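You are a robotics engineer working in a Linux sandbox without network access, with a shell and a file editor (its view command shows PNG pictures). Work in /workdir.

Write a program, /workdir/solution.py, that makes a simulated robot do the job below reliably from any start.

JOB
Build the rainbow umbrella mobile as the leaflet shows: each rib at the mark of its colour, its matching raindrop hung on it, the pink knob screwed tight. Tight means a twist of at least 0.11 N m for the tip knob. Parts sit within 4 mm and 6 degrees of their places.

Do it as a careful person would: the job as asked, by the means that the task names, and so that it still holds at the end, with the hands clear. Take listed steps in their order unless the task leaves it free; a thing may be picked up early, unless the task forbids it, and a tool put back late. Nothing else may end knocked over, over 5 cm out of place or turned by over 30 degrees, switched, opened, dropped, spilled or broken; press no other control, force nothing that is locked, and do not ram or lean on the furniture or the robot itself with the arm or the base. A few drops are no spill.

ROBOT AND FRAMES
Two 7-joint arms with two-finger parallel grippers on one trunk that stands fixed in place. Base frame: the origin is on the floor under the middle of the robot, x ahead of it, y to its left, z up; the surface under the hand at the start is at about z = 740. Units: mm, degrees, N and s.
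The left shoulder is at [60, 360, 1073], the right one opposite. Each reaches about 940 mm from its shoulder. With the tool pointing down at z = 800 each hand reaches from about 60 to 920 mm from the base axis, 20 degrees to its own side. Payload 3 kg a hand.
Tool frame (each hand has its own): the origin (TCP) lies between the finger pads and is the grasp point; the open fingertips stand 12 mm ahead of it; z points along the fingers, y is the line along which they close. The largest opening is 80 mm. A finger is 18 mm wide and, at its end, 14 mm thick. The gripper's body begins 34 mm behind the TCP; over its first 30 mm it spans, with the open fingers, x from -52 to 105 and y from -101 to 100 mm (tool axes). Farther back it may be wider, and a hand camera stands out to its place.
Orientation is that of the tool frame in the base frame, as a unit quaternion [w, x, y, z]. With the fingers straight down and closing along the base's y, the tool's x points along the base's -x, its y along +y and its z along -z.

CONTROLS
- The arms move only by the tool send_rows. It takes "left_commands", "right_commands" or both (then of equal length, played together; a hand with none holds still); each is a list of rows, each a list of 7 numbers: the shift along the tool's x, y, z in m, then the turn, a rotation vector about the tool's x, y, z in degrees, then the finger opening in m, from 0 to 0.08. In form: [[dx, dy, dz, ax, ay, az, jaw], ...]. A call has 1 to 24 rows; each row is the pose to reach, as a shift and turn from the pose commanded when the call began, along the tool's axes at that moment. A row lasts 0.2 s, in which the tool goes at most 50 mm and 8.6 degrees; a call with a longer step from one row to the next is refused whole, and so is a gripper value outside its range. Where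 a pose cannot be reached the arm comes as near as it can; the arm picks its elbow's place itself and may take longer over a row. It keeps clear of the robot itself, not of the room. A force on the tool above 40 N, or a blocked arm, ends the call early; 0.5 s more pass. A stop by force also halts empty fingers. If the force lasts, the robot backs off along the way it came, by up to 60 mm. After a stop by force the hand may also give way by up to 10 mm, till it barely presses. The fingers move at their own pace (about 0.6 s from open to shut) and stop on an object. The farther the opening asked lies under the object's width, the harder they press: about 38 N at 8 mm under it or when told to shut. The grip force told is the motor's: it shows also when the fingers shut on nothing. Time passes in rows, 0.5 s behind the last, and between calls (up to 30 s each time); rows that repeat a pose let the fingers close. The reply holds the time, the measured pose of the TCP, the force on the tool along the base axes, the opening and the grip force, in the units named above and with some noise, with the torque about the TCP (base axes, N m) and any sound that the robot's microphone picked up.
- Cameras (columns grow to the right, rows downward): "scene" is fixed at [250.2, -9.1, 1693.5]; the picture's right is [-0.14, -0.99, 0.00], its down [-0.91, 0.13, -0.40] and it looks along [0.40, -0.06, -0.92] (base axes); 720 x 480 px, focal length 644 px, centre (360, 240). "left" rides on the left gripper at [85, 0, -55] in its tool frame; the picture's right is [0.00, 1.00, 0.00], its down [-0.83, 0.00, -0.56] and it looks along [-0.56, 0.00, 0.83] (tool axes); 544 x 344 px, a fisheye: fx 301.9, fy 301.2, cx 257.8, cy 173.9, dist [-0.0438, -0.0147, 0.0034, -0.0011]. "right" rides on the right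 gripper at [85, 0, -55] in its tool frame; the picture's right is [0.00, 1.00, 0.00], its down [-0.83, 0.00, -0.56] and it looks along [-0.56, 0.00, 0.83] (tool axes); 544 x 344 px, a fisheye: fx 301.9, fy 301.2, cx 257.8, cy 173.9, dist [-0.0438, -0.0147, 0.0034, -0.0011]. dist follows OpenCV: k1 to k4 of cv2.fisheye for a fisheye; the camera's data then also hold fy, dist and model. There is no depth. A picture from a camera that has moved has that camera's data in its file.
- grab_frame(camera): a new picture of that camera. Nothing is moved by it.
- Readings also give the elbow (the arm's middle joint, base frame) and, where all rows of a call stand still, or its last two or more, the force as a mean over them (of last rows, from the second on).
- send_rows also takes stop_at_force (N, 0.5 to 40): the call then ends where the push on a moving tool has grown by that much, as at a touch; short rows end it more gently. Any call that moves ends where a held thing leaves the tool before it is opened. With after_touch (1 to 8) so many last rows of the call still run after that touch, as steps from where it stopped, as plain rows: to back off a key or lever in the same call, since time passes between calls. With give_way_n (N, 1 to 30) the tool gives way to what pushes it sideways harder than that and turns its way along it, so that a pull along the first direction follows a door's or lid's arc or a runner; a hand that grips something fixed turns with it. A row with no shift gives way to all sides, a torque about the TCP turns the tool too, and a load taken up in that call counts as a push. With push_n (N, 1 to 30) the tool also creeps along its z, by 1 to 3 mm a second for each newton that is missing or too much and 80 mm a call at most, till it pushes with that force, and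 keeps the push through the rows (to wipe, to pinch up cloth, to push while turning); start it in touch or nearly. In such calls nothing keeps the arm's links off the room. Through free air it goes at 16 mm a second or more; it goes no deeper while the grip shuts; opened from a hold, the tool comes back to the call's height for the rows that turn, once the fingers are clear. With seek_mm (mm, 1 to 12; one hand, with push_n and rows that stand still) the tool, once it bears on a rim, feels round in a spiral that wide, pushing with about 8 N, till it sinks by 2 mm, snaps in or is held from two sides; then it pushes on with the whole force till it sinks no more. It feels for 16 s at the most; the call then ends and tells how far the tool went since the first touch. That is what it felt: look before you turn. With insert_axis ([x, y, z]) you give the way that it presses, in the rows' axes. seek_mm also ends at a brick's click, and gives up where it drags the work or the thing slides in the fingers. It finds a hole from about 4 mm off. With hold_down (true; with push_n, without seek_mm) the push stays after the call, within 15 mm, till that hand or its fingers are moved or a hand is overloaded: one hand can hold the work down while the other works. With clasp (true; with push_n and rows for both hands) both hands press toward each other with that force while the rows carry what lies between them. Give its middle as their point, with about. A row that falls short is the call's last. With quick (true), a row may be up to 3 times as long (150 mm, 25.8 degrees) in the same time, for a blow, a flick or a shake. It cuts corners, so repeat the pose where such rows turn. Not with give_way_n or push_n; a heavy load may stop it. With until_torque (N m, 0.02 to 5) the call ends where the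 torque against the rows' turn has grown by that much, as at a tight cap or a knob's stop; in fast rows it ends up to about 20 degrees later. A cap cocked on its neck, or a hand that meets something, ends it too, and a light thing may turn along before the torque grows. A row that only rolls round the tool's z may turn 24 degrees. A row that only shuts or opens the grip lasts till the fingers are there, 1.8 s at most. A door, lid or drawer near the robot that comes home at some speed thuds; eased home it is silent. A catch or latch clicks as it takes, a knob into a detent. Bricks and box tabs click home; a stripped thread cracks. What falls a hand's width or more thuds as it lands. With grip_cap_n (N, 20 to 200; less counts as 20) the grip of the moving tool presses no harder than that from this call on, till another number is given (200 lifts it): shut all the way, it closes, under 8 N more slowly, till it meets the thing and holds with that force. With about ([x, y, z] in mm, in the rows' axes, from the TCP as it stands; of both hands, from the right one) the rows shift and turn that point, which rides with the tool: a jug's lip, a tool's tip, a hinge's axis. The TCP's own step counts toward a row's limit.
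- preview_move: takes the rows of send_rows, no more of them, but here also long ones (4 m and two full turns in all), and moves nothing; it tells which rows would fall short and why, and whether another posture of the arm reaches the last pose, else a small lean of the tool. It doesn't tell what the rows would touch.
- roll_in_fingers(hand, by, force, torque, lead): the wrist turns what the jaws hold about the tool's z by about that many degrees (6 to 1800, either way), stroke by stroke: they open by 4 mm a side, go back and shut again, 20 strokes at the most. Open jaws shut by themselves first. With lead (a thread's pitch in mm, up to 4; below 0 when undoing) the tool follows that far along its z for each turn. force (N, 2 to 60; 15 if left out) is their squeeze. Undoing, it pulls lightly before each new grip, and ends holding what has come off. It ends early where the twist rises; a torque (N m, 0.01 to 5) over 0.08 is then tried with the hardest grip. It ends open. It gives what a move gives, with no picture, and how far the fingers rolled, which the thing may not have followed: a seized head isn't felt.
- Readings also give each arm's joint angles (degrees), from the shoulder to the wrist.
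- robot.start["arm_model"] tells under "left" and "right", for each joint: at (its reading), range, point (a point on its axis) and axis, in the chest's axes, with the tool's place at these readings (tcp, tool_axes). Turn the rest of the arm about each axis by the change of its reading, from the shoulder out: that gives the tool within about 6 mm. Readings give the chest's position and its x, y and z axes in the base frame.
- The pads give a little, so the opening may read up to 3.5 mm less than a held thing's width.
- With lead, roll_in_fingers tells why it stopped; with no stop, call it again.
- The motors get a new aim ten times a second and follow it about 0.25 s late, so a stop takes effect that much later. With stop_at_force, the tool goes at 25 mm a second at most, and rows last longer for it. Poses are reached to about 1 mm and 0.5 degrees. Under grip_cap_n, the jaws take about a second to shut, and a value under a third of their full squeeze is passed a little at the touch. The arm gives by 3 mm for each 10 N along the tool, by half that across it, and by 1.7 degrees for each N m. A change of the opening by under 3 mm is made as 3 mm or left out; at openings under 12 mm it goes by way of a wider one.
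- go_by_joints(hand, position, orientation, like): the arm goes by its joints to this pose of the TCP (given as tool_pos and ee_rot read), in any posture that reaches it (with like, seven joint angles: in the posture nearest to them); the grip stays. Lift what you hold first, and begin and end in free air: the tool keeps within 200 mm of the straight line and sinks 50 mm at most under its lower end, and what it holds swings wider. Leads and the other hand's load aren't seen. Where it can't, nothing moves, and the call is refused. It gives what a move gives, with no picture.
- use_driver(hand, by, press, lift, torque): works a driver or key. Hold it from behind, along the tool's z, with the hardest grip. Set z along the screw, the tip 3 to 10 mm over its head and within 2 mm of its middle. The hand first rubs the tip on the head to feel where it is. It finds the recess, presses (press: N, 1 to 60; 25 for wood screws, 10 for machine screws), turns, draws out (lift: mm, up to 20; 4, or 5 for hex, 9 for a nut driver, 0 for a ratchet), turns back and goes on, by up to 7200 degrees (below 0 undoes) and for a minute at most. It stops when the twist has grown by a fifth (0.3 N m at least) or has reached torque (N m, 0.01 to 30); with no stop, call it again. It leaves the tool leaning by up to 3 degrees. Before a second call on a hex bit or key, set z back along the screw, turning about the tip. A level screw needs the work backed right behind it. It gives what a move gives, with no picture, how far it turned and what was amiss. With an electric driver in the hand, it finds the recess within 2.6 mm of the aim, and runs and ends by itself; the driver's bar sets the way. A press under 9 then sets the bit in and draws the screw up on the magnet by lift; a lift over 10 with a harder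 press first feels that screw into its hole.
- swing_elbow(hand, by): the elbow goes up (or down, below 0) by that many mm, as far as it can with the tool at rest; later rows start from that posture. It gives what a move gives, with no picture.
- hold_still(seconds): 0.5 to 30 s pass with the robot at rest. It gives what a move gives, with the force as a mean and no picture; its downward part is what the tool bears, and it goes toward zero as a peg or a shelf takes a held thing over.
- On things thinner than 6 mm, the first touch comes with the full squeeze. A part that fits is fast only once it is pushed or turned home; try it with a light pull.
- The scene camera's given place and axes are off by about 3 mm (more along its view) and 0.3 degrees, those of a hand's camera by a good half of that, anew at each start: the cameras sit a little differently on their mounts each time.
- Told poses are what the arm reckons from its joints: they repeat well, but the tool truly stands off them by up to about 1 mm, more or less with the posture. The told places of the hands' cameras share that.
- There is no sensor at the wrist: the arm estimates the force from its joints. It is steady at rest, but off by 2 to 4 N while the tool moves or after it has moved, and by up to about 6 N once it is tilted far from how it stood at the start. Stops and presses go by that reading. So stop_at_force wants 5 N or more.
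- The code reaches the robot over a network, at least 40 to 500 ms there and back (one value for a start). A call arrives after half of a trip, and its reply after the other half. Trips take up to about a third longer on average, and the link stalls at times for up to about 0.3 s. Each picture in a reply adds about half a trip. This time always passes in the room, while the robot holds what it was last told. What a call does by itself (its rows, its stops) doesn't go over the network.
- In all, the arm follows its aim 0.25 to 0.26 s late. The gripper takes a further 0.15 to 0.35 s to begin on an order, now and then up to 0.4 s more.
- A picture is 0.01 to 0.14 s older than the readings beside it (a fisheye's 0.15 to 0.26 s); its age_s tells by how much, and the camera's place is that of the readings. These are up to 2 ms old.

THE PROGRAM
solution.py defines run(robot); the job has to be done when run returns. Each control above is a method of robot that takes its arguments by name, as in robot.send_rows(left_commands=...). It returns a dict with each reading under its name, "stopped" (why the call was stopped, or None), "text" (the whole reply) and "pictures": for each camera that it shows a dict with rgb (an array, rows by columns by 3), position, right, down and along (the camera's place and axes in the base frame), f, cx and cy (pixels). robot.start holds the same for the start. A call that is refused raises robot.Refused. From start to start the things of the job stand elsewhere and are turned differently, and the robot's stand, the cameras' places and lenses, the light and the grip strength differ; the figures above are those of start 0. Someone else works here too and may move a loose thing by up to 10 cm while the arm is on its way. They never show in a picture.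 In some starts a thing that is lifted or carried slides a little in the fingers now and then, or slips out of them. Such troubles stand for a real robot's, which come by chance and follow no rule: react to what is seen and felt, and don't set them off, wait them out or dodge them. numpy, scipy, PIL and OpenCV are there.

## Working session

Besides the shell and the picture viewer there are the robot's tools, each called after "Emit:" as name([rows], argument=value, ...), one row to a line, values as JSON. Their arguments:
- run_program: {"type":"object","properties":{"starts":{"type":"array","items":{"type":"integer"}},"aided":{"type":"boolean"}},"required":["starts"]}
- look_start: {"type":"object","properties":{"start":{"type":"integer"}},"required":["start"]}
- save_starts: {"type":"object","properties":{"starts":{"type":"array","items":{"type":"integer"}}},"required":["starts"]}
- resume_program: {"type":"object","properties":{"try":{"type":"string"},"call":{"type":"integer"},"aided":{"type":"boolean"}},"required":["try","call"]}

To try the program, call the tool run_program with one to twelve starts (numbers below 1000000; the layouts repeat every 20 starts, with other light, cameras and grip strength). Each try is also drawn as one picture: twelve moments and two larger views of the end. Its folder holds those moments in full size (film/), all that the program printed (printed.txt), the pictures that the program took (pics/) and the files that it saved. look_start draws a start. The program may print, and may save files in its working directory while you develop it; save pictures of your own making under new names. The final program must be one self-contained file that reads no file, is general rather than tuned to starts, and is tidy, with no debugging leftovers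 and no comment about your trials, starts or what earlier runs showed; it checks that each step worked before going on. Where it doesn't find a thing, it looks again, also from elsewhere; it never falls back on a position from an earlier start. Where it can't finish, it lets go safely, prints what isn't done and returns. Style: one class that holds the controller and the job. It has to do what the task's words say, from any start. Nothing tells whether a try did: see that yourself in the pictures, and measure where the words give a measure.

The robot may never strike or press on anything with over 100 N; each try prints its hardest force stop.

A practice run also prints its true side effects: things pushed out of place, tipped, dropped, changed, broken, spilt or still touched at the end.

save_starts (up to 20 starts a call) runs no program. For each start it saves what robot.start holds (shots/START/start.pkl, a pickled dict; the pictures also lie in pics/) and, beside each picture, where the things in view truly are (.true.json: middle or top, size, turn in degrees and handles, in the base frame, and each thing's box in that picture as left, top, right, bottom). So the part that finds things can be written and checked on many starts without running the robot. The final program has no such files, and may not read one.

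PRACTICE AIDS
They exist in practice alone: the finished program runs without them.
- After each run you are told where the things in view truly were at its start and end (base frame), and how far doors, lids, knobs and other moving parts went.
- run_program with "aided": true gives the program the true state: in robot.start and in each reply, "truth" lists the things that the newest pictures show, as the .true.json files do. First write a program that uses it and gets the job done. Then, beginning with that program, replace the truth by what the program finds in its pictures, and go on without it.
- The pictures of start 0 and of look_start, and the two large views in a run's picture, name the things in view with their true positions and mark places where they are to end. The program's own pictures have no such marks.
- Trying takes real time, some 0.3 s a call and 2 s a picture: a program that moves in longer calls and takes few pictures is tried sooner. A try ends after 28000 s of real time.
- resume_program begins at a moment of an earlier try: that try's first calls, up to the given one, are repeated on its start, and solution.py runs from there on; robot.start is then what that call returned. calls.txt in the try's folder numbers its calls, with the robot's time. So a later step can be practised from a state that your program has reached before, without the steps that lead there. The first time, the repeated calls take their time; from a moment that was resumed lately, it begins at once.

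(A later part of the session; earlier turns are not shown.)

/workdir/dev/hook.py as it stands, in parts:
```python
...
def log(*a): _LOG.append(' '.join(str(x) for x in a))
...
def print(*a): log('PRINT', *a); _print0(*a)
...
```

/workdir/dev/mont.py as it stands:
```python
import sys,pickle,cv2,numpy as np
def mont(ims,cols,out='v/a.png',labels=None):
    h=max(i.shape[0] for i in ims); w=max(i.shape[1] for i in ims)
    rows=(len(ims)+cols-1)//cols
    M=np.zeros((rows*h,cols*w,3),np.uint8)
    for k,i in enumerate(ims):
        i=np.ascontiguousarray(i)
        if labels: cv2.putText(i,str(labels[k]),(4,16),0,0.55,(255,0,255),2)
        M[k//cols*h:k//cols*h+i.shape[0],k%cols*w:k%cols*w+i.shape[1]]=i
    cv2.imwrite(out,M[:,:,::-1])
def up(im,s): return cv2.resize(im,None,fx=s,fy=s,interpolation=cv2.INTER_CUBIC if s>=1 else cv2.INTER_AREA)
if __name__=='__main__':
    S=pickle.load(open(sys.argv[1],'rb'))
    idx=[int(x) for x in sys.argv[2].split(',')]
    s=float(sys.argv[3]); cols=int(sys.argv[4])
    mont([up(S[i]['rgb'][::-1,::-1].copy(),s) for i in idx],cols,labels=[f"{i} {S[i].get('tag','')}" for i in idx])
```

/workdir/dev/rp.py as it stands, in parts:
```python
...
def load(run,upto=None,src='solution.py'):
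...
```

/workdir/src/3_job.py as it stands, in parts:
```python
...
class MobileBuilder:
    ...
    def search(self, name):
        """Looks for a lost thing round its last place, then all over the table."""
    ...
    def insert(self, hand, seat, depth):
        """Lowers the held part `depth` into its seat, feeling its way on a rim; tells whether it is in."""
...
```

```bash
cd /workdir && sed -n 520,1073p src/3_job.py
```

```text
                 if self.strain(hand, tool) < 1.0 and apart(tool, self.rest(OTHER[hand])) > 220.0]
        gap = 10.0 * bool(hands)
        for pose in (shift(z=4.0 * by_edge(grip.tool)) @ tool,
                     *(shift(z=height) @ tool @ shift(z=-50.0) for height in (30.0, 60.0, 90.0, 120.0))):
            if gap > 1.5:
                gap = min(gap, room(pose, grip.width + grip.spare, points))
        merit = gap - min(self.overreach(tool), 20.0) - 0.05 * self.overreach(tool) - 1.5 * lean(tool)
        return {hand: merit - self.strain(hand, tool) for hand in hands if gap > 1.5}

    def best_grip(self, name, hands=HANDS, goal=None, worst=LAY):
        """The merit, the rank and the hand of the grip that suits best, also at `goal`; None if there is none."""
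        grips, points, options = self.grips(name), self.surroundings(name), []
        for rank, grip in enumerate(grips):
            tool = self.pose(name) @ grip.tool
            merits = self.access(hands if grip.use <= worst else [], grip, tool, points)
            for hand in merits if goal is None else self.access(merits, grip, goal @ grip.tool, points):
                fitter = FITTER.get(kind_of(name), hand)
                cost = 70.0 * grip.use or 1.5 * lean(grip.tool) * (lean(grip.tool) > 10.0)
                cost += 40.0 * (hand != {FIT: fitter, PASS: OTHER[fitter], LAY: "right"}[grip.use])
                cost += 40.0 * abs(grip.tool[1, 1]) * by_edge(grip.tool) + 25.0 * self.tried[name, rank, hand]
                cost += 0.002 * abs(self.yaw(hand, tool) - self.yaw(hand, self.tool(hand)))
                options.append((merits[hand] - cost, rank, hand))
        return max(options, default=None)

    def would_do(self, moved, pose, test):
        """Whether a thing would stand free at another pose, and `test()` hold."""
        before = self.pose(moved)
        self.set_pose(moved, shift(z=6.0) @ pose)
        free = KDTree(self.surroundings(moved)).query(self.skin(self.body(moved)))[0].min() > 5.5
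        self.set_pose(moved, pose)
        result = free and test()
        self.set_pose(moved, before)
        return result

    def make_way(self, name):
        """Moves the stand aside, between the racks, so that a part near it can be taken."""
        stand, middle = self.pose("stand"), shift(self.pose("rib rack")[0, 3], self.site[1, 3], HUB_TOP)
        places = [shift(x, y) @ middle @ turn(z=bearing(stand[:3, 0]))
                  for x in (-130, -85, -40, 0, 45) for y in (-50, 0, 45, 85)]
        for worst in (PASS, LAY):
            for place in sorted(places, key=lambda place: apart(place, stand)):
                if apart(place, self.pose(name)) > apart(stand, self.pose(name)) + 20.0 \
                        and all(self.best_grip("stand", [hand], place) for hand in HANDS) \
                        and self.would_do("stand", place, lambda: self.best_grip(name, worst=worst)):
                    self.move_stand(place)
                    raise Trouble(f"the stand was in the way of the {name}", name)

    def lay_out(self, hand):
        """Lays a part that can't be used as it is held flat on a rack or beside it, so that it can be taken better."""
        name, grip = self.held[hand]
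        tool = self.vacated[hand] @ turn(x=0.0 if by_edge(grip) else 15.0)
        skin = carry(tool @ inv(grip), self.things[name]["shape"]["skin"])
        flat = levelled(tool @ inv(grip), spot(tool @ TIPS) if by_edge(grip) else skin[skin[:, 2].argmin()])
        skin = np.vstack([carry(flat, self.things[name]["shape"]["skin"]), carry(tool, (0, 0, 12))])
        foot = shift(*((skin.min(0) + skin.max(0)) / 2)[:2], skin[:, 2].min())
        places = [spot(self.pose(kind + " rack")) + (x, y, 2.5 - RACK_HEIGHT * (y != 0))
                  for y in (0, -130) for kind in FLAT for x in (0, -55, 55)]
        options = []
        for motion in (shift(*place) @ turn(z=angle) @ inv(foot) for place in places for angle in range(0, 360, 30)):
            choice = self.access([hand], self.grip[hand], motion @ tool, self.surroundings(name)) \
                and self.would_do(name, motion @ flat, lambda: self.best_grip(name, worst=PASS))
            if choice:
                options.append((choice[0], shift(z=-2.0) @ motion @ tool))
        if not options:
            self.set_down(hand, self.vacated[hand])
            raise Blocked(f"there is no room to lay out the {name}", name)
        self.set_down(hand, max(options, key=lambda option: option[0])[1])
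        raise Trouble(f"the {name} had to be laid out", name)

    def see_before_grip(self, view, name):
        """Finds a thing from close by; tells whether it is where it was thought to be."""
        before, seen = self.pose(name), True
        if name == "stand":
            self.see_stand(view)
        elif name in ("ring", "knob"):
            seen = self.locate([view], name, [3, 3, 0.3, 0.1, 0.1, 0.1]) or self.find([view], name)
        elif name in self.racked:
            row = [name] + sorted(key for key in self.racked - {name} if kind_of(key) == kind_of(name))
            pose, share, _ = self.match([view], row, [2, 2, 1, 0.1, 0.1, 0.5])
            seen = self.locate([view], name, [0.5, 0.5, 0.3, 1, 1, 1], guess=pose if share > 0.5 else None,
                               reaches=(3, 2, 2))
        else:
            seen = self.locate([view], name, [0.7, 0.7, 0.7, 0.5, 0.5, 0.5], 0.45, reaches=(10, 6, 4, 2, 2))
        if not seen:
            raise Trouble(f"the {name} is not to be seen", name)
        return apart(before, self.pose(name)) < 8.0

    def shut_on(self, hand, name, grip):
        self.set_fingers(hand, 0.0)
        if abs(self.width(hand) - grip.width) > 2.5 + 0.03 * grip.width:
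            raise Trouble(f"the {name} is not between the fingers", name)
        self.grip[hand] = grip
        self.hold(hand, name)

    def take(self, name, hands, goal):
        """Looks at a thing from close by and grips it; gives the hand."""
        astray = self.astray(name)
        for _ in range(3):
            choice = self.best_grip(name, hands, goal)
            if choice is None:
                if name != "stand":
                    self.make_way(name)
                raise Blocked(f"there is no way to take the {name}", name)
            _, rank, hand = choice
            grip = self.grips(name)[rank]
            self.park(OTHER[hand])
            self.opening[hand] = grip.width + grip.spare
            self.tried[name, rank, hand] += astray
            self.travel(hand, self.pose(name) @ grip.tool @ shift(z=-50.0), **(GENTLY if astray else {}))
            if self.see_before_grip(self.look(hand), name):
                break
        else:
            raise Trouble(f"the {name} does not stay put")
        tool = self.pose(name) @ grip.tool
        if by_edge(grip.tool):
            self.move(hand, tool @ shift(z=-8.0), **GENTLY)
            self.move(hand, tool @ shift(z=8.0), speed=8.0, stop_at_force=7.0)
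        elif not self.move(hand, tool, **GENTLY):
            raise Trouble(f"the fingers met something at the {name}", name)
        self.shut_on(hand, name, grip)
        if name != "stand":
            self.vacated[hand] = self.tool(hand)
        if kind_of(name) in FLAT:
            self.racked.discard(name)
            self.rise(hand, 25.0)
        return hand

    def hand_over(self, hand):
        """Passes a flat part to the other hand, both leaning alike; gives that hand."""
        (name, own), other = self.held[hand], OTHER[hand]
        pose, axis = shift(*spot(self.site)[:2], 1040.0), own[:3, 2]
        pose[:3, :3] = Rotation.align_vectors([(0, -SIDE[hand], 0), (0, 0, -1)],
                                              unit(np.array([axis + (0, 0, 1), axis - (0, 0, 1)])))[0].as_matrix()
        self.travel(hand, pose @ shift(*-spot(own)) @ own)
        grip = min(GRIPS[kind_of(name)], key=lambda grip: lean(grip.tool) - 5.0 * grip.tool[:3, 0] @ axis
                   + self.strain(other, self.pose(name) @ grip.tool))
        self.opening[other] = 26.0
        self.travel(other, self.pose(name) @ grip.tool @ shift(z=-50.0))
        if not self.locate([self.look(other)], name, [2, 2, 2, 3, 3, 3], 0.4, reaches=(20, 12, 8, 5, 3, 2)):
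            raise Trouble(f"the {name} is not to be made out in the fingers")
        self.hold(hand, name)
        self.go(other, self.pose(name) @ grip.tool, **GENTLY)
        self.shut_on(other, name, grip)
        self.release(hand, self.width(hand) + 14.0)
        self.rise(hand, 60.0)
        return other

    def pick(self, name, hands=HANDS, goal=None):
        """Gets a thing into a hand, held as it is needed; gives that hand."""
        self.search(name)
        hand, unsure = self.holder(name), self.astray(name)
        if hand and name in ("ring", "knob"):
            self.set_down(hand, self.vacated[hand])
        hand = self.holder(name) or self.take(name, hands, goal)
        self.park(OTHER[hand])
        if self.grip[hand].use == LAY:
            self.lay_out(hand)
        if self.grip[hand].use == PASS:
            hand = self.hand_over(hand)
        if unsure:
            self.gauge(hand)
        return hand

    def set_down(self, hand, tool):
        """Lowers the held part till it stands, with the tool at about this pose, and lets go."""
        name = self.held[hand][0]
        self.travel(hand, self.over(hand, tool))
        self.move(hand, shift(z=-1.0) @ tool, **GENTLY)
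        self.release(hand, self.width(hand) + 14.0)
        if name in ("ring", "knob"):
            self.set_pose(name, upright(self.pose(name), TABLE))

    def free_place(self, name):
        """A place for a round part beyond the raindrops' rack, away from the other one."""
        other = self.pose("ring" if name == "knob" else "knob")
        places = [shift(x, -125.0, -RACK_HEIGHT) @ upright(self.pose("raindrop rack"), TABLE + RACK_HEIGHT)
                  for x in (-60.0, 60.0)]
        return max(places, key=lambda place: min(apart(place, other), 100.0))

    def move_stand(self, goal):
        """Carries the stand just above the table."""
        hand = self.pick("stand", [hand for hand in HANDS if hand not in self.held], goal)
        self.go(hand, shift(z=7.0) @ self.tool(hand), speed=25.0)
        self.move(hand, self.tool_for(hand, shift(z=7.0) @ goal), speed=25.0, stop_at_force=10.0)
        self.go(hand, shift(z=-7.5) @ self.tool(hand), speed=15.0)
        self.release(hand, self.width(hand) + 24.0)
        self.rise(hand, 60.0)
        self.see_stand(self.look(hand))

    def stand_error(self):
        """The turn that the stand lacks for the left wrist to reach all slots; None if it stands well."""
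        stand = self.pose("stand")
        error = (self.wrist("left", self.site) - bearing(stand[:3, 0])) % SECTOR - SECTOR / 2
        error *= len(self.mounted) < 8
        return None if apart(stand, self.site) < 18.0 and abs(error) < 9.0 else error

    def set_stand(self, _=None):
        self.search("stand")
        for _ in range(3):
            if self.stand_error() is None:
                return
            self.move_stand(self.site @ turn(z=bearing(self.pose("stand")[:3, 0]) + self.stand_error()))
        raise Trouble("the stand does not get to its place")

    def pick_for_stand(self, name):
        """Gets a part into a hand and the stand back to its place; gives the hand."""
        if name in self.racked:
            self.set_stand()
        hand = self.pick(name)
        self.set_stand()
        self.park(OTHER[hand])
        return hand

    def face(self, hand, place):
        """Turns the stand, where need be, so that the hand can bring its part to `place()` on it."""
        stand, tool = self.pose("stand"), self.tool_for(hand, place())
        for steps in (0, 1, -1, 2, -2, 3, -3) * (hand != FITTER[kind_of(self.held[hand][0])]):
            goal = stand @ turn(z=steps * SECTOR)
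            if self.strain(hand, goal @ inv(stand) @ tool) < 0.93:
                if steps:
                    self.move_stand(goal)
                    self.park(OTHER[hand])
                return

    def clear_site(self, name):
        """Sets the ring or the knob aside where it would end under the ribs or in the stand's way."""
        start = spot(self.pose("stand"))
        way = [shift(*(start + part * (spot(self.site) - start))) for part in np.linspace(0, 1, 9)]
        if self.holder(name) or apart(self.pose(name), self.site) < ELBOW_ROOM \
                or min(apart(self.pose(name), pose) for pose in way) < 92.0:
            hand = self.pick(name, ["right"])
            self.set_down(hand, shift(*spot(self.free_place(name))[:2], self.vacated[hand][2, 3])
                          @ turn(z=90.0) @ DOWN)

    # -------------------------------------------------------------- what is in the hand

    def check_grip(self, hand, view, play):
        """Tells whether the held part sits in the fingers as it did, a flat one to within `play`."""
        name, tool = self.held[hand][0], self.tool(hand)
        if name in ("ring", "knob"):
            item = {**self.things[name], "shape": hole_shape() if name == "ring" else SHAPES[name]}
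            motion, share, _ = fit([view], [item], [4, 1, 0.2, 0.2, 6 if name == "knob" else 0.2, 0.1],
                                   reaches=(12, 8, 4, 2, 2), frame=tool)
            step = untwist(inv(tool) @ motion @ tool)
            return share > 0.3 and abs(step[0]) < (5.5 if name == "ring" else 3.0) and abs(step[4]) < 5.0
        step = far_end_shift(view, self.things[name])
        return step is not None and norm(step) < play and abs(self.width(hand) - self.squeezed[hand]) < 0.5

    def trim_grip(self, hand, view):
        """Corrects where a flat part is thought to sit in the fingers by its far end."""
        name = self.held[hand][0]
        step = far_end_shift(view, self.things[name]) if kind_of(name) in FLAT else None
        if step is not None:
            self.set_pose(name, shift(*step) @ self.pose(name))
            self.hold(hand, name)

    def gauge(self, hand):
        """Shows a flat part that has slid in the fingers to the other hand's camera."""
        name, other, side = self.held[hand][0], OTHER[hand], SIDE[hand]
        station = shift(self.site[0, 3], self.site[1, 3] + 120.0 * side, 1020.0)
        self.park(other)
        self.travel(hand, station @ DOWN)
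        self.travel(other, station @ shift(-15.0, -165.0 * side, 75.0) @ turn(z=90.0 * side) @ turn(y=-34) @ DOWN)
        view, tool = self.look(other), self.tool(hand)
        self.park(other)
        matches = [self.match([view], [name], [8, 0.8, 8, 0.3, 15, 0.3], tool @ turn(y=angle) @ inv(self.held[hand][1]),
                              frame=tool, reaches=(12, 8, 5, 3, 2)) for angle in range(-40, 41, 10)]
        pose, share, _ = max(matches, key=lambda match: match[2])
        if share < 0.55:
            raise Trouble(f"the {name} is not to be made out in the fingers")
        self.set_pose(name, pose)
        self.hold(hand, name)
        self.trim_grip(hand, self.look(hand))

    def bring(self, hand, way, rib=None):
        """Brings the held part down along the poses `way()`, which move with the stand or a rib."""
        name = self.held[hand][0]
        for play in (1.4, 1.6, 2.0, 2.5):
            self.travel(hand, self.over(hand, self.tool_for(hand, way()[0])))
            high = self.look(hand)
            self.see_stand(high)
            if self.stand_error() is not None:
                raise Trouble("the stand has been moved")
            if self.check_grip(hand, high, play + 1.0):
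                if rib:
                    self.see_rib([high], rib)
                self.go(hand, *(self.tool_for(hand, pose) for pose in way()))
                low = self.look(hand)
                if rib:
                    self.see_rib([high, low], rib)
                else:
                    self.see_stand(low)
                if self.check_grip(hand, low, play):
                    self.trim_grip(hand, low)
                    return
            if name in ("ring", "knob"):
                break
            self.gauge(hand)
        raise Trouble(f"the {name} slid in the fingers")

    def insert(self, hand, seat, depth):
        """Lowers the held part `depth` into its seat, feeling its way on a rim; tells whether it is in."""
        name, enough = self.held[hand][0], seat[2, 3] + depth / 2
        self.settle(hand, shift(z=depth + 5.0) @ seat)
        self.slide(hand, shift(z=-2.0) @ seat, speed=6.0, stop_at_force=7.0)
        if self.pose(name)[2, 3] > enough:
            self.send(hand, [self.tool(hand)] * 4, push_n=10.0, seek_mm=4.0,
                      insert_axis=(-self.tool(hand)[2, :3]).tolist())
        return self.pose(name)[2, 3] <= enough

    def is_fast(self, hand):
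        """Tries the held part with a light pull."""
        before = self.tool(hand)
        fast = not self.move(hand, shift(z=9.0) @ before, speed=6.0, stop_at_force=6.0)
        if fast:
            self.go(hand, before, speed=6.0)
        return fast

    # -------------------------------------------------------------- the leaflet's steps

    def between_ribs(self, hand, height):
        """The tool over the hub, with its camera looking between two ribs."""
        stand = upright(self.pose("stand"), HUB_TOP + height)
        return stand @ turn(z=round((self.wrist(hand, stand) - bearing(stand[:3, 0])) / SECTOR) * SECTOR) @ DOWN

    def on_axis(self, hand, height):
        """The pose for a held round part over the hub."""
        tool = self.between_ribs(hand, height)
        return upright(tool, tool[2, 3]) @ turn(z=-bearing(self.held[hand][1][:3, 0]))

    def mount_rib(self, name):
        def slot():
            return slot_pose(self.pose("stand"), self.things[name]["tone"])

        hand = self.pick_for_stand(name)
        self.face(hand, slot)
        self.bring(hand, lambda: [slot() @ shift(12.0, 7.0, 40.0)])
        if not self.insert(hand, slot(), TAB_DEPTH):
            raise Trouble(f"the {name} did not go in")
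        self.release(hand, 16.0)
        self.rise(hand, 60.0)
        self.go(hand, self.tool(hand) @ shift(y=-45.0))
        view = self.look(hand)
        self.see_stand(view)
        self.see_rib([view], name)
        self.mounted.append(name)

    def on_stud(self, name):
        """Whether the ring or the knob is on the stud already, as after a step that was cut short."""
        self.search(name)
        return not self.holder(name) and apart(self.pose(name), self.pose("stand")) < 4.0

    def put_ring(self, name):
        if not self.on_stud(name):
            hand = self.pick_for_stand(name)
            self.bring(hand, lambda: [self.on_axis(hand, STUD_TOP + 25.0)])
            if not self.insert(hand, self.on_axis(hand, RING_SEAT), STUD_TOP - RING_SEAT):
                raise Trouble("the ring did not go over the stud")
            self.release(hand, 50.0)
            self.rise(hand, 50.0)
            view = self.look(hand)
            self.see_stand(view)
            if not self.locate([view], name, [1, 1, 1, 2, 2, 0.1], 0.2, guess=self.pose("stand") @ shift(z=RING_SEAT)):
                raise Trouble("the ring does not lie on the ribs", name)
        self.mounted.append(name)

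    def start_knob(self, name):
        if not self.on_stud(name):
            hand = self.pick_for_stand(name)
            self.bring(hand, lambda: [self.on_axis(hand, STUD_TOP + 25.0)])
            if not (self.insert(hand, self.on_axis(hand, STUD_TOP - 3.0), 3.0) or self.is_fast(hand)):
                raise Trouble("the knob did not take on the stud")
            del self.held[hand]
            self.call("roll_in_fingers", hand=hand, by=360, force=15.0, lead=PITCH)
            self.see_knob(hand)
        self.mounted.append(name)

    def see_knob(self, hand):
        """Lets go of the knob and looks at it; gives how far the stand has turned along."""
        before, height = self.pose("stand"), self.pose("knob")[2, 3] - HUB_TOP
        self.set_fingers(hand, 42.0)
        self.rise(hand, 45.0)
        self.roll(hand, SIDE[hand] * (self.readings[hand + "_joint angles"][6] - WRIST_MIDDLE))
        self.straighten(hand)
        self.go(hand, self.between_ribs(hand, KNOB_SEAT + 62.0))
        view = self.look(hand)
        self.see_stand(view)
        if not self.locate([view], "knob", [1, 1, 3, 0.5, 0.5, 0.1], 0.25, reaches=(10, 6, 4, 2, 2),
                           guess=self.pose("stand") @ shift(z=height)):
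            raise Trouble("the knob is not on the stud", "knob")
        return -untwist(inv(before) @ self.pose("stand"))[5]

    def tighten_knob(self, name):
        """Runs the knob home, then turns on till the whole stand turns along, which takes well over TIGHT."""
        hand, home = min(HANDS, key=lambda hand: apart(self.tool(hand), self.site)), False
        self.opening[hand] = 42.0
        for _ in range(10):
            grip = self.between_ribs(hand, KNOB_SEAT + (16.5 if home else 18.0))
            if apart(self.tool(hand), grip) > 8.0:
                self.travel(hand, shift(z=45.0) @ grip)
            self.go(hand, shift(z=45.0) @ grip)
            self.go(hand, grip, **GENTLY)
            if home:
                self.set_fingers(hand, 0.0)
                self.roll(hand, 60.0)
                if self.see_knob(hand) > 20.0 and self.pose(name)[2, 3] < HUB_TOP + KNOB_SEAT + 2.5:
                    return
                home = False
            else:
                reply = self.call("roll_in_fingers", hand=hand, by=720, force=15.0, torque=2 * TIGHT, lead=PITCH)
                home = abs(self.see_knob(hand)) > 15.0 or reply["stopped"]
        raise Trouble("the knob does not get tight")

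    def hook(self, hand, name, out, up, tilt=DROP_LEAN):
        """A pose for a raindrop by its notch, with the face outward that suits the wrist."""
        grip = self.held[hand][1] if hand in self.held else GRIPS["raindrop"][0].tool
        poses = [self.pose(rib_of(name)) @ NOTCH @ shift(out, 0.0, up) @ turn(y=tilt) @ turn(z=side)
                 for side in (-90, 90)]
        return min(poses, key=lambda pose: abs(self.yaw(hand, pose @ grip) - self.wrist(hand, self.pose("stand"))))

    def off_notch(self, name):
        return spot(inv(self.pose(rib_of(name)) @ NOTCH) @ self.pose(name))

    def askew(self, name):
        """The angle by which a hanging raindrop is not square to its rib's slot."""
        pose = inv(slot_pose(self.pose("stand"), self.things[name]["tone"])) @ self.pose(name)
        return min(norm(untwist(pose @ turn(z=side))[3:]) for side in (-90, 90))

    def thread(self, name):
        """Brings a raindrop's hole over the hook's tip and into the notch; gives the hand that holds it."""
        hand, rib = self.pick_for_stand(name), rib_of(name)
        self.face(hand, lambda: self.hook(hand, name, 24.0, 4.0))
        self.bring(hand, lambda: [self.hook(hand, name, 32.0, 12.0, 0.0), self.hook(hand, name, 24.0, 4.0)], rib)
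        self.settle(hand, self.hook(hand, name, 19.0, 3.8))
        way = [shift(*(spot(self.hook(hand, name, *point)) - spot(self.pose(name)))) @ self.tool(hand)
               for point in ((13.0, 3.8), (10.0, 7.5), (0.0, 7.0))]
        self.move(hand, *way, speed=7.0, stop_at_force=7.0)
        self.locate([self.look(hand)], rib, [4, 0.5, 0.3, 0.2, 0.2, 0.5], reaches=(20, 10, 5, 3, 2))
        if abs(self.off_notch(name)[0]) > 2.5:
            self.go(hand, shift(*self.pose(rib)[:3, 0] * 28.0) @ self.tool(hand), speed=12.0)
            raise Trouble(f"the {name} did not go over its hook")
        return hand

    def take_hanging(self, name):
        """Grips a raindrop on its hook, drawing its tip away from the rib; gives the hand that holds it."""
        hand, grip = FITTER["raindrop"], GRIPS["raindrop"][0].tool
        self.park(OTHER[hand])
        self.opening[hand] = 16.0
        self.travel(hand, self.hook(hand, name, 0.0, 0.0) @ grip @ shift(z=-40.0))
        view = self.look(hand)
        self.see_stand(view)
        self.see_rib([view], rib_of(name))
        if not self.locate([view], name, [2, 2, 2, 5, 5, 5]):
            raise Trouble(f"the {name} does not hang on its rib", name)
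        out = self.off_notch(name)[0]
        self.go(hand, self.hook(hand, name, out - 6.0, 10.0) @ grip, **GENTLY)
        self.set_fingers(hand, 12.0)
        self.move(hand, self.hook(hand, name, out, 0.0) @ grip, speed=12.0, stop_at_force=8.0)
        self.set_pose(name, self.tool(hand) @ inv(grip))
        self.shut_on(hand, name, GRIPS["raindrop"][0])
        self.slide(hand, self.hook(hand, name, 0.0, 3.0), speed=8.0, stop_at_force=7.0)
        return hand

    def hang_raindrop(self, name):
        self.search("stand")
        self.search(name)
        on_hook = not self.holder(name) and norm(self.off_notch(name)) < 7.0
        hand = self.take_hanging(name) if on_hook else self.thread(name)
        hanging = self.hook(hand, name, 0.0, 0.0)
        self.slide(hand, self.hook(hand, name, -1.5, -0.7), speed=8.0, stop_at_force=7.0)
        self.release(hand, 12.0)
        self.opening[hand] = 22.0
        self.rise(hand, 40.0)
        if not self.locate([self.look(hand)], name, [2, 2, 2, 5, 5, 5], guess=upright(hanging, hanging[2, 3])):
            raise Trouble(f"the {name} does not hang on its rib", name)
        if self.askew(name) > ASKEW:
            raise Trouble(f"the {name} hangs askew")
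        self.mounted.append(name)

    def inspect(self, _):
        """Looks the mobile over from all sides and hangs anew the raindrops that have been disturbed."""
        views = self.views_round(self.pose("stand"))
        self.see_stand(views[0])
        amiss = [name for name in RAINDROPS
                 if not self.locate(views, name, [2, 2, 2, 5, 5, 5], 0.5) or self.askew(name) > ASKEW + 1.0]
        if amiss:
            self.mounted = [name for name in self.mounted if name not in amiss]
            self.stage(self.hang_raindrop, list(amiss))
            raise Trouble(f"not in place: {', '.join(amiss)}")

    def leave(self, _):
        """Sets down what is still held and takes the hands away."""
        for hand in sorted(HANDS, key=lambda hand: hand in self.held):
            if hand in self.held:
                self.set_down(hand, self.vacated[hand])
            self.park(hand)

    # -------------------------------------------------------------- the whole

    def recover(self):
        """Gets the hands clear after a step that did not work."""
        for hand in HANDS:
            if self.holder("stand") == hand:
                self.lost.add(self.held.pop(hand)[0])
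            if self.over(hand, self.tool(hand))[2, 3] > self.tool(hand)[2, 3] + 3.0:
                if hand not in self.held:
                    self.set_fingers(hand, min(self.width(hand) + 8.0, 80.0))
                self.move(hand, self.tool(hand) @ shift(z=-30.0), speed=40.0)
                self.move(hand, self.over(hand, self.tool(hand)), speed=60.0)

    def attempt(self, step, name):
        """Does a step, anew where it goes wrong; tells whether it worked."""
        for _ in range(TRIES):
            try:
                if self.troubled:
                    self.recover()
                self.troubled = False
                step(name)
                return True
            except (Trouble, self.robot.Refused) as trouble:
                print(f"{name}: {trouble}")
                self.troubled = True
                self.lost.update({getattr(trouble, "missing", None)} - {None})
                if isinstance(trouble, Blocked):
                    break
        return False

    def stage(self, step, names):
        """Does a step for each name, putting off those that can't be done yet; strikes out those done."""
        while names:
            for name in names:
                if self.attempt(step, name):
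                    names.remove(name)
                    break
                if self.held:
                    return False
            else:
                return False
        return True

    def run(self):
        stages = [(self.survey, ["table"]), (self.clear_site, ["knob", "ring"]),
                  (self.set_stand, ["stand"]), (self.mount_rib, list(RIBS)),
                  (self.put_ring, ["ring"]), (self.start_knob, ["knob"]), (self.tighten_knob, ["knob"]),
                  (self.hang_raindrop, list(RAINDROPS)), (self.inspect, ["mobile"])]
        all(self.stage(step, names) for step, names in stages)
        self.attempt(self.leave, "hands")
        for step, names in stages:
            if names:
                print(f"not done: {step.__name__.replace('_', ' ')} ({', '.join(names)})")


def run(robot):
    MobileBuilder(robot).run()
```

```bash
cd /workdir && cat dev/hook.py && cat dev/S dev/L dev/mk.sh && ls runs | tail -20 && ls runs/033* | head -30
```

```text
# ================================================================== dev hook
import pickle as _pk, time as _tm, traceback as _tb, os as _os, sys as _sys
np.set_printoptions(suppress=True, linewidth=220, precision=2)
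_LOG = []; _REC = []; _FITS = []; _STATES = {}; _B = []
_init0 = MobileBuilder.__init__
def _init(self, robot): _init0(self, robot); _B.append(self)
MobileBuilder.__init__ = _init
def _snap(b):
    import copy
    d = {k: copy.deepcopy(v) for k, v in vars(b).items() if k not in ('robot', 'readings', 'things')}
    d['things'] = {n: dict(t, shape=_name(t), pose=t['pose'].copy()) for n, t in b.things.items()}
    d['grip'] = {h: tuple(g) for h, g in b.grip.items()}
    return d
def restore(robot, run, call):
    'call: numbered as in that run\'s own log'
    b = MobileBuilder(robot); d = _pk.load(open(f'/workdir/runs/{run}/states.pkl', 'rb'))[call]
    vars(b).update(d); b.grip = {h: Grip(*g) for h, g in b.grip.items()}
    for t in b.things.values(): t['shape'] = SHAPES[t['shape']]
    rec = _pk.load(open(f'/workdir/runs/{run}/rec.pkl', 'rb'))
    for r in rec[:call + 1]: b.readings.update(r[2])
    b.readings.update(robot.start)
    return b
def log(*a): _LOG.append(' '.join(str(x) for x in a))
def brief(p): return np.round([*spot(p), *Rotation.from_matrix(p[:3,:3]).as_euler('ZYX',degrees=True)],1)
class Spy:
    def __init__(s, robot, replay=None):
        s.r = robot; s.replay = replay or []; s.start = s.replay[0][2] if s.replay else robot.start; s.n = 0; s.h = 'left'
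        _REC.append(('start', {}, s.start))
    def __getattr__(s, name):
        if name == 'Refused': return s.r.Refused
        def f(**kw):
            if _B: _STATES[s.n] = _snap(_B[-1])
            s.n += 1
            if s.n < len(s.replay):
                rep = s.replay[s.n][2]
                assert s.replay[s.n][0] == name, ('replay differs', s.n, name, s.replay[s.n][0])
            else:
                try: rep = getattr(s.r, name)(**kw)
                except Exception as e:
                    log(f'#{s.n}', name, 'REFUSED', e); raise
            _REC.append((name, kw, rep))
            h = s.h = kw.get('hand') or ('left' if 'left_commands' in kw else 'right' if 'right_commands' in kw else s.h)
            o = {k: v for k, v in kw.items() if not k.endswith('_commands')}
            if name == 'grab_frame': log(f'#{s.n} picture', kw['camera'], *[l for l in rep['text'].split('\n') if l.startswith('heard')])
            elif h + '_tool_pos' in rep:
                log(f'#{s.n}', name[:4], h[0], len(kw.get(h + '_commands', [])), o or '', 'p', np.array(rep[h + '_tool_pos']), 'F', np.array(rep[h + '_ft_force']), 'M', rep[h + '_moment'][2], 'w', rep[h + '_grip_width'], 't', rep['clock'], 'STOP ' + str(rep['stopped'])[:90] if rep['stopped'] else '')
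                extra = [l for l in rep['text'].split('\n') if not l.startswith(('left', 'right', 'clock', 'chest', 'stopped', 'stops so far'))]
                if extra: log('     text:', ' | '.join(extra)[:400])
            return rep
        return f
_fit0 = fit
def _name(it):
    for k, v in SHAPES.items():
        if it['shape'] is v: return k
    return 'pads'
def fit(views, items, slack, others=(), **kw):
    r = _fit0(views, items, slack, others, **kw)
    fr = kw.get('frame'); fr = items[0]['pose'] if fr is None else fr
    log(f'   fit{len(_FITS)}', _name(items[0]), items[0]['tone'], f'x{len(items)} v{len(views)}', 'd', untwist(inv(fr) @ r[0] @ fr), 'share %.2f n %d' % r[1:3], 'at', brief(r[0] @ fr))
    _FITS.append(dict(views=list(views), items=[dict(i) for i in items], others=[dict(i) for i in others], slack=slack, kw=kw, out=r))
    return r
def _finish():
    open('log.txt', 'w').write('\n'.join(_LOG) + '\n')
    _pk.dump(_REC, open('rec.pkl', 'wb')); _pk.dump(_STATES, open('states.pkl', 'wb'))
    if _os.environ.get('KEEPFITS'): _pk.dump(_FITS, open('fits.pkl', 'wb'))
_run0 = globals().get('run')
RESUME = None
def run(robot):
    replay = None
    if RESUME: replay = _pk.load(open(f'/workdir/runs/{RESUME[0]}/rec.pkl', 'rb'))[:RESUME[1] + 1]
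    try: (globals().get('experiment') or _run0)(Spy(robot, replay))
    except Exception: log(_tb.format_exc()); print(_tb.format_exc()[-500:])
    finally: _finish()

_print0 = print
def print(*a): log('PRINT', *a); _print0(*a)
_att0 = MobileBuilder.attempt
def _att(self, step, *a): log('=====', step.__name__, *a); return _att0(self, step, *a)
MobileBuilder.attempt = _att
_fes0 = far_end_shift
def far_end_shift(view, item):
    r = _fes0(view, item); log('   far end', None if r is None else view['tool'][:3, :3].T @ r); return r
_ask0 = MobileBuilder.askew
def _ask(self, name): r = _ask0(self, name); log('ASKEW', name, round(r, 1), self.off_notch(name)); return r
MobileBuilder.askew = _ask
#!/bin/bash
# S run [from] [to]: only notable lines of a log, each with the line before
/workdir/dev/L $1 "${2:-=====}" "${3:-NEVER}" ${4:-130} | grep -v "picture\|go_b\|far end" | awk '/FOUND|TOOK|PRINT|=====|text|DROP|REFUSED|STOP the arm|STOP a force|STOP the held/ {if ($0 ~ /PRINT|DROP|text/ && prev!="") print prev; print; prev=""; next} {prev=$0}'
#!/bin/bash
# L run from to [width]: log excerpt without fits
awk "/$2/,/$3/" /workdir/runs/$1/log.txt | grep -v "^   fit\|hardest press\|head pan[^|]*$" | sed "s/{'hand.*like': \[[^]]*\]}//; s/{'stop_at_force': \([0-9]*\).0}/f\1/; s/stopped in row [0-9]* ([a-z]* hand): //; s/ M [-0-9.]* / /; s/  */ /g" | cut -c1-${4:-150}
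#!/bin/bash
# mk.sh [experiment files]: dev build
cd /workdir; cat src/*.py dev/hook.py "$@" > solution.py; python3 -c "import ast;ast.parse(open('solution.py').read())"
025_start400
026_start402
027_start400
028_start402
029_start402
030_start0
030_start2
031_start0
031_start2
032_start2
033_start500
033_start501
033_start502
033_start503
033_start504
033_start505
033_start506
033_start507
033_start508
033_start509
runs/033_start500:
calls.txt
film
film.png
log.txt
pics
printed.txt
rec.pkl
solution.py
states.pkl

runs/033_start501:
calls.txt
film
film.png
log.txt
pics
printed.txt
rec.pkl
solution.py
states.pkl

runs/033_start502:
calls.txt
film
film.png
log.txt
pics
printed.txt
rec.pkl
```

```bash
cd /workdir && python3 - <<'E'
import glob,re
import numpy as np
sh=[]
for d in sorted(glob.glob('runs/033_*')):
    L=open(d+'/log.txt').read().split('\n')
    step=None
    for i,l in enumerate(L):
        if l.startswith('====='): step=l
        if step and 'hang_raindrop' in step and 'picture' in l and "'stop_at_force': 7.0" in ' '.join(L[i-3:i]) and L[i+1].startswith('   fit') and ' rib ' in L[i+1] and 'x1 v1' in L[i+1]:
            m=re.search(r"d \[(.*?)\] share (\S+) n (\d+)",L[i+1])
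            sh.append((float(m.group(2)),int(m.group(3)),d[-3:],step.split()[2],m.group(1)))
sh.sort()
print(len(sh))
for s in sh[:14]: print(s)
print(np.percentile([s[0] for s in sh],[10,50,90]))
E
grep -n "orange raindrop" runs/033_start500/log.txt | head
```

```text
71
(0.26, 27, '505', 'orange', '-5.52  0.44 -0.3  -0.1  -0.06 -0.33')
(0.44, 45, '509', 'orange', '-2.1  -0.23  0.18  0.06  0.03  0.2 ')
(0.55, 57, '500', 'orange', '-11.95   0.79   0.49  -0.12  -0.04   0.03')
(0.56, 79, '502', 'orange', ' 0.09  0.35  0.12 -0.07  0.06 -0.31')
(0.67, 93, '500', 'orange', ' 0.01 -0.03 -0.07  0.02 -0.02  0.19')
(0.69, 90, '506', 'red', ' 0.46  0.28  0.27 -0.14  0.04 -0.08')
(0.71, 95, '502', 'red', '-0.21  0.1   0.04 -0.   -0.01  0.01')
(0.72, 95, '504', 'orange', ' 0.08  0.01  0.09  0.   -0.03  0.07')
(0.75, 97, '508', 'purple', '-0.64  0.15 -0.24 -0.03  0.03 -0.03')
(0.76, 99, '500', 'teal', '-0.07 -0.33  0.3   0.06 -0.05 -0.27')
(0.76, 100, '501', 'orange', '-0.17 -0.01 -0.06  0.02  0.    0.06')
(0.77, 101, '501', 'purple', ' 0.17 -0.   -0.12  0.06 -0.    0.02')
(0.77, 101, '507', 'orange', '-0.26  0.04  0.13 -0.01 -0.03  0.05')
(0.79, 104, '505', 'blue', '-0.73 -0.85 -0.42 -0.04  0.1   0.99')
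[0.72 0.9  0.98]
485:===== hang_raindrop orange raindrop
518:PRINT orange raindrop: the orange raindrop does not hang on its rib
570:PRINT orange raindrop: the stand was in the way of the orange raindrop
675:ASKEW orange raindrop 2.0 [ 0.13  0.36 -0.68]
908:ASKEW orange raindrop 3.1 [ 3.76 -0.39 -2.02]
```

```bash
cd /workdir && cat dev/rp.py; for s in 505 509 500 502; do echo == $s; awk '/===== hang_raindrop orange/,/===== hang_raindrop yellow/' runs/033_start$s/log.txt | grep -v "hardest" | cut -c1-200 | head -36 | tail -24; done
```

```text
"""offline replay of a recorded run through the current solution.py: rp.load(run) -> namespace with _FITS"""
import sys,pickle; sys.path.insert(0,'dev')
from mont import *
def load(run,upto=None,src='solution.py'):
    G={}; exec(open(src).read(),G)
    rec=pickle.load(open(f'runs/{run}/rec.pkl','rb'))[:upto]
    class Dead:
        Refused=RuntimeError
        def __getattr__(s,n): raise EOFError
    try: (G.get('experiment') or G['_run0'])(G['Spy'](Dead(),rec))
    except Exception as e: print('replay ended:',repr(e)[:200])
    G['rec']=rec
    return G
def overlay(G,v,items,others=(),s=3,pad=20,reach=2,size=None):
    im=up(np.clip(v['rgb'],0,255).astype(np.uint8),s); P=[]
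    for it in items:
        pts,sl,off,w=G['match_edges'](v,it,reach,[*v['hands'],*others,*(m for m in items if m is not it)])
        if not len(pts): continue
        px=G['project'](v,pts); P.append(px)
        for p,o,k in zip(px,off,w):
            c=(0,255,0) if k>0 and abs(o)<1 else (255,255,0) if k>0 else (255,0,255)
            cv2.circle(im,tuple(int(round(a*16)) for a in (p+0.5)*s-0.5),16,c,-1,cv2.LINE_AA,4)
    if P:
        P=np.vstack(P); lo=np.maximum(P.min(0)-pad,0); hi=P.max(0)+pad
        im=im[int(lo[1]*s):int(hi[1]*s),int(lo[0]*s):int(hi[0]*s)]
    if size: im=im[:size[1],:size[0]]
    return im[::-1,::-1].copy()
def show(G,ids,cols=3,s=3,**kw):
    ims=[];lab=[]
    for i in ids:
        f=G['_FITS'][i]; items=[{**it,'pose':f['out'][0]@it['pose']} for it in f['items']]
        for v in f['views']:
            ims.append(overlay(G,v,items,f['others'],s,**kw)); lab.append(f"{i} {f['out'][1]:.2f}")
    mont(ims,cols,labels=lab)
def pics(run,ids=None,cols=3,s=1):
    rec=pickle.load(open(f'runs/{run}/rec.pkl','rb'))
    P=[(i,r[2]['pictures'][r[1]['camera']]['rgb']) for i,r in enumerate(rec) if r[0]=='grab_frame' and (ids is None or i in ids)]
    mont([up(p[::-1,::-1].copy(),s) for i,p in P],cols,labels=[i for i,p in P])
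if __name__=='__main__':
    a=sys.argv
    if a[1]=='pics': pics(a[2],None if a[3]=='all' else [int(x) for x in a[3].split(',')],int(a[4]),float(a[5]))
    if a[1]=='fits': show(load(a[2]),[int(x) for x in a[3].split(',')],int(a[4]),float(a[5]))
    if a[1]=='log': print('\n'.join(load(a[2])['_LOG']))
== 505
#279 send r 7  p [ 663.8 -288.  1025.7] F [-0.2  0.1 -0.7] M -0.09 w 4.0 t 613.2 
#280 send r 11  p [ 505.9 -167.6 1025.2] F [-2.1 -0.5  0.1] M 0.01 w 4.0 t 616.1 
#281 picture right
   fit142 stand None x11 v1 d [-2.74 -0.52  0.29 -0.06 -0.02  0.45] share 0.72 n 687 at [ 554.1  -39.   828.3 -160.4   -0.    -0.1]
   fit143 stand None x1 v1 d [ 0.22  0.75 -0.04 -0.   -0.   -0.11] share 0.71 n 25 at [ 554.1  -39.7  828.3 -160.5   -0.    -0.1]
   far end [-0.27 -0.   -0.15]
   fit144 rib 1 x1 v1 d [-0.56 -0.03 -0.16  0.14 -0.98  0.2 ] share 0.93 n 131 at [ 547.4  -59.   828.1 -108.9    0.6    0.1]
#282 send r 9  p [ 510.3 -165.7  863.2] F [-2.   0.9  0.9] M -0.01 w 4.0 t 618.9 
#283 picture right
   fit145 rib 1 x1 v2 d [-0.8  -0.1  -0.46  0.16 -0.54  0.05] share 0.73 n 216 at [ 547.4  -58.8  827.8 -109.     1.     0.1]
   far end [-0.58  0.   -0.31]
   far end [-0.58  0.   -0.31]
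#284 send r 3 {'stop_at_force': 8.0} p [ 511.2 -162.9  861.7] F [-1.   1.4  1.7] M 0.08 w 4.0 t 620.2 
#285 send r 3  p [ 512.2 -162.5  861.7] F [-0.7  1.1  1.2] M 0.05 w 4.0 t 621.5 
#286 send r 21 {'stop_at_force': 7.0} p [ 517.9 -143.3  865.2] F [-1.4  0.7 -1.4] M 0.03 w 4.0 t 626.3 
#287 picture right
   fit146 rib 1 x1 v1 d [-5.52  0.44 -0.3  -0.1  -0.06 -0.33] share 0.26 n 27 at [ 549.6  -53.7  827.6 -109.3    0.9   -0. ]
#288 send r 7 {'stop_at_force': 7.0} p [ 519.1 -143.1  857.6] F [-0.2  0.6  1.5] M 0.06 w 4.0 t 628.4 
#289 send r 2  p [ 519.  -143.1  857.6] F [-0.6  1.   0.7] M 0.01 w 11.9 t 629.7 
#290 send r 5  p [ 515.  -153.   895.5] F [-1.5  0.3  0.2] M 0.0 w 22.0 t 631.3 
#291 picture right
   fit147 raindrop 1 x1 v1 d [ 0.17 -0.73 -0.84  1.24  1.44 -1.71] share 0.98 n 98 at [ 521.1 -135.7  823.4  -20.7    1.5    1.2]
ASKEW orange raindrop 2.5 [ 0.75  0.17 -0.82]
===== hang_raindrop yellow raindrop
== 509
#306 picture right
   fit163 stand None x11 v1 d [-0.24 -0.09  0.25 -0.07 -0.05  0.04] share 0.82 n 800 at [ 555.7  -42.5  828.3 -153.4   -0.1   -0.1]
   fit164 stand None x1 v1 d [ 0.    0.87 -0.05 -0.   -0.    0.03] share 0.87 n 34 at [ 556.1  -43.2  828.2 -153.4   -0.1   -0.1]
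   far end [-0.95  0.   -0.52]
   fit165 rib 1 x1 v1 d [-0.79 -0.62  0.19 -0.17 -1.33  0.03] share 0.91 n 127 at [ 551.3  -62.9  828.4 -101.9    0.2   -0.3]
#307 send r 9  p [ 528.  -174.6  865.2] F [-0.4  1.6 -1.6] M 0.12 w 3.8 t 737.1 
#308 picture right
   fit166 rib 1 x1 v2 d [-0.98 -0.63 -0.29 -0.04 -0.72 -0.25] share 0.87 n 242 at [ 551.3  -62.7  827.9 -102.2    0.8   -0.1]
   far end [-1.43  0.   -0.78]
#309 send r 6  p [ 527.3 -174.8 1023.3] F [-0.4  2.  -1. ] M 0.12 w 3.8 t 739.3 
#310 go_b r 0 {'hand': 'right', 'position': [527.3, -174.8, 1023.3], 'orientation': [-0.13, 0.986, -0.102, 0.012], 'like': [16.102684267258095, -7.6, 0.0, 136.7, 21.5, 45.2, -164.3]} p [ 527.3 -174.6 
#311 send r 13  p [ 545.5 -165.9 1025.1] F [-1.3  1.9 -0.7] M -0.09 w 3.8 t 743.7 
#312 send r 12  p [ 559.6 -158.  1026.3] F [ 0.1  1.2 -1. ] M 0.12 w 3.8 t 746.8 
#313 send r 3  p [ 560.3 -157.1 1020. ] F [-0.3  0.  -1.4] M 0.19 w 3.8 t 748.0 
#314 send l 18  p [ 546.6    8.5 1093.8] F [-0.7  0.3 -0.6] M 0.0 w 49.6 t 752.3 
#315 picture left
#316 send l 18  p [ 339.9  340.7 1129.1] F [ 1.9  2.7 -0.1] M 0.04 w 49.6 t 756.7 
   fit167 raindrop 1 x1 v1 d [ 2.16  0.    1.28 -0.    8.26 -0.  ] share 0.08 n 8 at [ 557.9 -157.4 1018.7  179.8   -8.5 -180. ]
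   fit168 raindrop 1 x1 v1 d [-1.17  0.    0.44 -0.    4.25 -0.  ] share 0.07 n 7 at [ 561.3 -157.4 1019.6  179.8   -4.5 -180. ]
   fit169 raindrop 1 x1 v1 d [-4.87  0.02  1.81 -0.   -0.38 -0.  ] share 0.10 n 10 at [ 565.  -157.4 1018.2  179.8    0.2  180. ]
   fit170 raindrop 1 x1 v1 d [ 0.89 -0.08 -0.19  0.01 10.    0.01] share 0.99 n 83 at [ 559.2 -157.5 1020.2  179.8  -10.2 -180. ]
   fit171 raindrop 1 x1 v1 d [ 0.86 -0.07 -0.2   0.01  0.04  0.01] share 0.99 n 83 at [ 559.2 -157.5 1020.2  179.8   -0.3 -180. ]
   fit172 raindrop 1 x1 v1 d [ 0.84 -0.08 -0.2   0.01 -9.94  0.01] share 0.99 n 83 at [ 559.3 -157.5 1020.2  179.8    9.7 -180. ]
   fit173 raindrop 1 x1 v1 d [  0.92  -0.11  -0.26   0.01 -19.99  -0.01] share 0.99 n 81 at [ 559.2 -157.5 1020.3  179.8   19.8 -180. ]
== 500
#291 picture right
   fit155 stand None x11 v1 d [-3.09  1.41  0.26 -0.04  0.02 -0.13] share 0.64 n 610 at [548.6 -37.8 828.3 -18.4   0.   -0. ]
   fit156 stand None x1 v1 d [ 0.99  0.07 -0.05  0.    0.    0.04] share 0.42 n 16 at [549.6 -38.  828.2 -18.4   0.   -0. ]
   far end [-0.19 -0.   -0.11]
   fit157 rib 1 x1 v1 d [ 0.55  0.12  0.02  0.74 -0.12 -0.2 ] share 0.78 n 109 at [566.6 -26.  828.2  32.8   1.4   0.7]
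#292 send r 9  p [662.6  34.9 861.5] F [-0.4 -0.6  0.2] M 0.01 w 4.0 t 688.2 
#293 picture right
   fit158 rib 1 x1 v2 d [-0.68  0.13 -1.56  0.56  1.43  0.77] share 0.71 n 199 at [565.6 -26.6 826.7  33.8   3.    0.6]
   far end [0.49 0.   0.28]
   far end [0.49 0.   0.28]
#294 send r 4 {'stop_at_force': 8.0} p [658.3  34.7 856.8] F [ 0.2 -0.5  1.2] M -0.15 w 4.0 t 689.6 
#295 send r 3  p [657.5  34.  858. ] F [-0.1 -1.6 -0.5] M -0.2 w 4.0 t 690.8 
#296 send r 3  p [657.   35.  857.1] F [ 0.9 -1.1 -1.3] M -0.21 w 4.0 t 692.0 
#297 send r 21 {'stop_at_force': 7.0} p [643.2  25.3 861.5] F [ 4.7  0.4 -0.9] M -0.05 w 4.0 t 696.7 
#298 picture right
   fit159 rib 1 x1 v1 d [-11.95   0.79   0.49  -0.12  -0.04   0.03] share 0.55 n 57 at [555.2 -32.6 827.8  33.8   2.9   0.5]
#299 send r 8 {'stop_at_force': 7.0} p [639.5  21.7 853.9] F [ 1.5 -1.9 -0.3] M -0.08 w 4.0 t 699.0 
#300 send r 2  p [639.5  21.6 853.9] F [ 0.9 -2.7 -0.4] M -0.09 w 11.9 t 700.5 
#301 send r 5  p [650.2  28.9 891.8] F [ 0.6 -1.8 -0.4] M -0.13 w 22.0 t 702.1 
#302 picture right
   fit160 raindrop 1 x1 v1 d [ 0. -0.  0.  0. -0. -0.] share 0.00 n 0 at [632.4  18.1 820.3 -56.2   0.    0. ]
PRINT orange raindrop: the orange raindrop does not hang on its rib
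#303 send r 2  p [650.2  28.8 891.8] F [ 0.7 -2.  -0.5] M -0.14 w 29.9 t 703.5 
#304 send r 6  p [658.   34.  920.4] F [ 0.3 -1.6 -0.1] M -0.2 w 29.9 t 705.3 
== 502
   fit179 stand None x10 v1 d [-0.46  0.1   0.11 -0.04  0.05 -0.03] share 0.65 n 556 at [ 592.  -134.4  828.1    2.2    0.    -0. ]
   fit180 stand None x1 v1 d [ 1.19  0.37 -0.07 -0.    0.    0.05] share 0.71 n 27 at [ 593.1 -134.   828.     2.3    0.1   -0. ]
   far end [ 0.88 -0.    0.48]
   fit181 rib 1 x1 v1 d [-0.33  0.07  0.04  1.36 -0.49 -0.61] share 0.71 n 100 at [ 605.3 -117.3  828.1   53.1    1.1    1.4]
#319 send r 9  p [673.7 -27.6 862. ] F [-0.8  0.4  0.4] M 0.07 w 3.7 t 910.1 
#320 picture right
   fit182 rib 1 x1 v2 d [-0.02 -0.07  0.02  1.54 -0.11 -0.34] share 0.71 n 204 at [ 605.6 -117.2  828.    53.4    1.5    1.5]
   far end [ 0.8  -0.    0.44]
   far end [ 0.8  -0.    0.44]
#321 send r 3 {'stop_at_force': 8.0} p [671.4 -28.6 860.9] F [-0.1  0.6  0.9] M 0.03 w 3.7 t 912.5 
#322 send r 3  p [671.1 -29.3 861.3] F [-0.3  0.1  0.2] M 0.0 w 3.7 t 914.1 
#323 send r 21 {'stop_at_force': 7.0} p [660.2 -44.4 865.1] F [-1.2  0.2 -0.7] M -0.01 w 3.7 t 919.4 
#324 picture right
   fit183 rib 1 x1 v1 d [ 0.09  0.35  0.12 -0.07  0.06 -0.31] share 0.56 n 79 at [ 605.4 -116.9  828.2   53.1    1.5    1.5]
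#325 send r 8 {'stop_at_force': 7.0} p [659.  -46.4 857.3] F [-0.6  2.   1.2] M 0.07 w 3.7 t 922.7 
#326 send r 2  p [659.  -46.2 857.5] F [-0.1  2.7  1.4] M 0.01 w 11.9 t 924.5 
#327 send r 5  p [666.4 -38.2 895.6] F [-1.   2.3 -0.2] M 0.09 w 21.8 t 926.6 
#328 picture right
   fit184 raindrop 1 x1 v1 d [ 0.05 -0.63 -0.61 -1.28  1.15  3.07] share 0.97 n 101 at [653.3 -53.  823.2 -33.6   1.2  -1.3]
ASKEW orange raindrop 3.2 [-0.61 -0.07 -0.62]
===== hang_raindrop red raindrop
#329 send r 4  p [666.6 -37.9 959.1] F [-0.1  0.8 -0.3] M -0.08 w 79.9 t 929.7 
#330 send r 16  p [ 682.2 -188.2  960.9] F [ 0.4 -0.3 -0.3] M 0.1 w 79.9 t 933.9 
#331 send r 15  p [ 695.8 -319.5  963.5] F [ 0.9 -0.1  1.4] M 0.01 w 79.9 t 937.8 
```

```bash
cd /workdir && cat > /tmp/a.py <<'E'
import sys,pickle; sys.path.insert(0,'dev')
from mont import *
ims=[];lab=[]
for run,i in (('033_start505',287),('033_start500',298),('033_start502',324)):
    rec=pickle.load(open(f'runs/{run}/rec.pkl','rb'))
    p=rec[i][2]['pictures']['right']['rgb']
    ims.append(up(p[::-1,::-1][20:300,150:420].copy(),2)); lab.append(run)
mont(ims,3,labels=lab)
E
python3 /tmp/a.py; cat dev/mont.py | head -30
```

```text
import sys,pickle,cv2,numpy as np
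def mont(ims,cols,out='v/a.png',labels=None):
    h=max(i.shape[0] for i in ims); w=max(i.shape[1] for i in ims)
    rows=(len(ims)+cols-1)//cols
    M=np.zeros((rows*h,cols*w,3),np.uint8)
    for k,i in enumerate(ims):
        i=np.ascontiguousarray(i)
        if labels: cv2.putText(i,str(labels[k]),(4,16),0,0.55,(255,0,255),2)
        M[k//cols*h:k//cols*h+i.shape[0],k%cols*w:k%cols*w+i.shape[1]]=i
    cv2.imwrite(out,M[:,:,::-1])
def up(im,s): return cv2.resize(im,None,fx=s,fy=s,interpolation=cv2.INTER_CUBIC if s>=1 else cv2.INTER_AREA)
if __name__=='__main__':
    S=pickle.load(open(sys.argv[1],'rb'))
    idx=[int(x) for x in sys.argv[2].split(',')]
    s=float(sys.argv[3]); cols=int(sys.argv[4])
    mont([up(S[i]['rgb'][::-1,::-1].copy(),s) for i in idx],cols,labels=[f"{i} {S[i].get('tag','')}" for i in idx])
```

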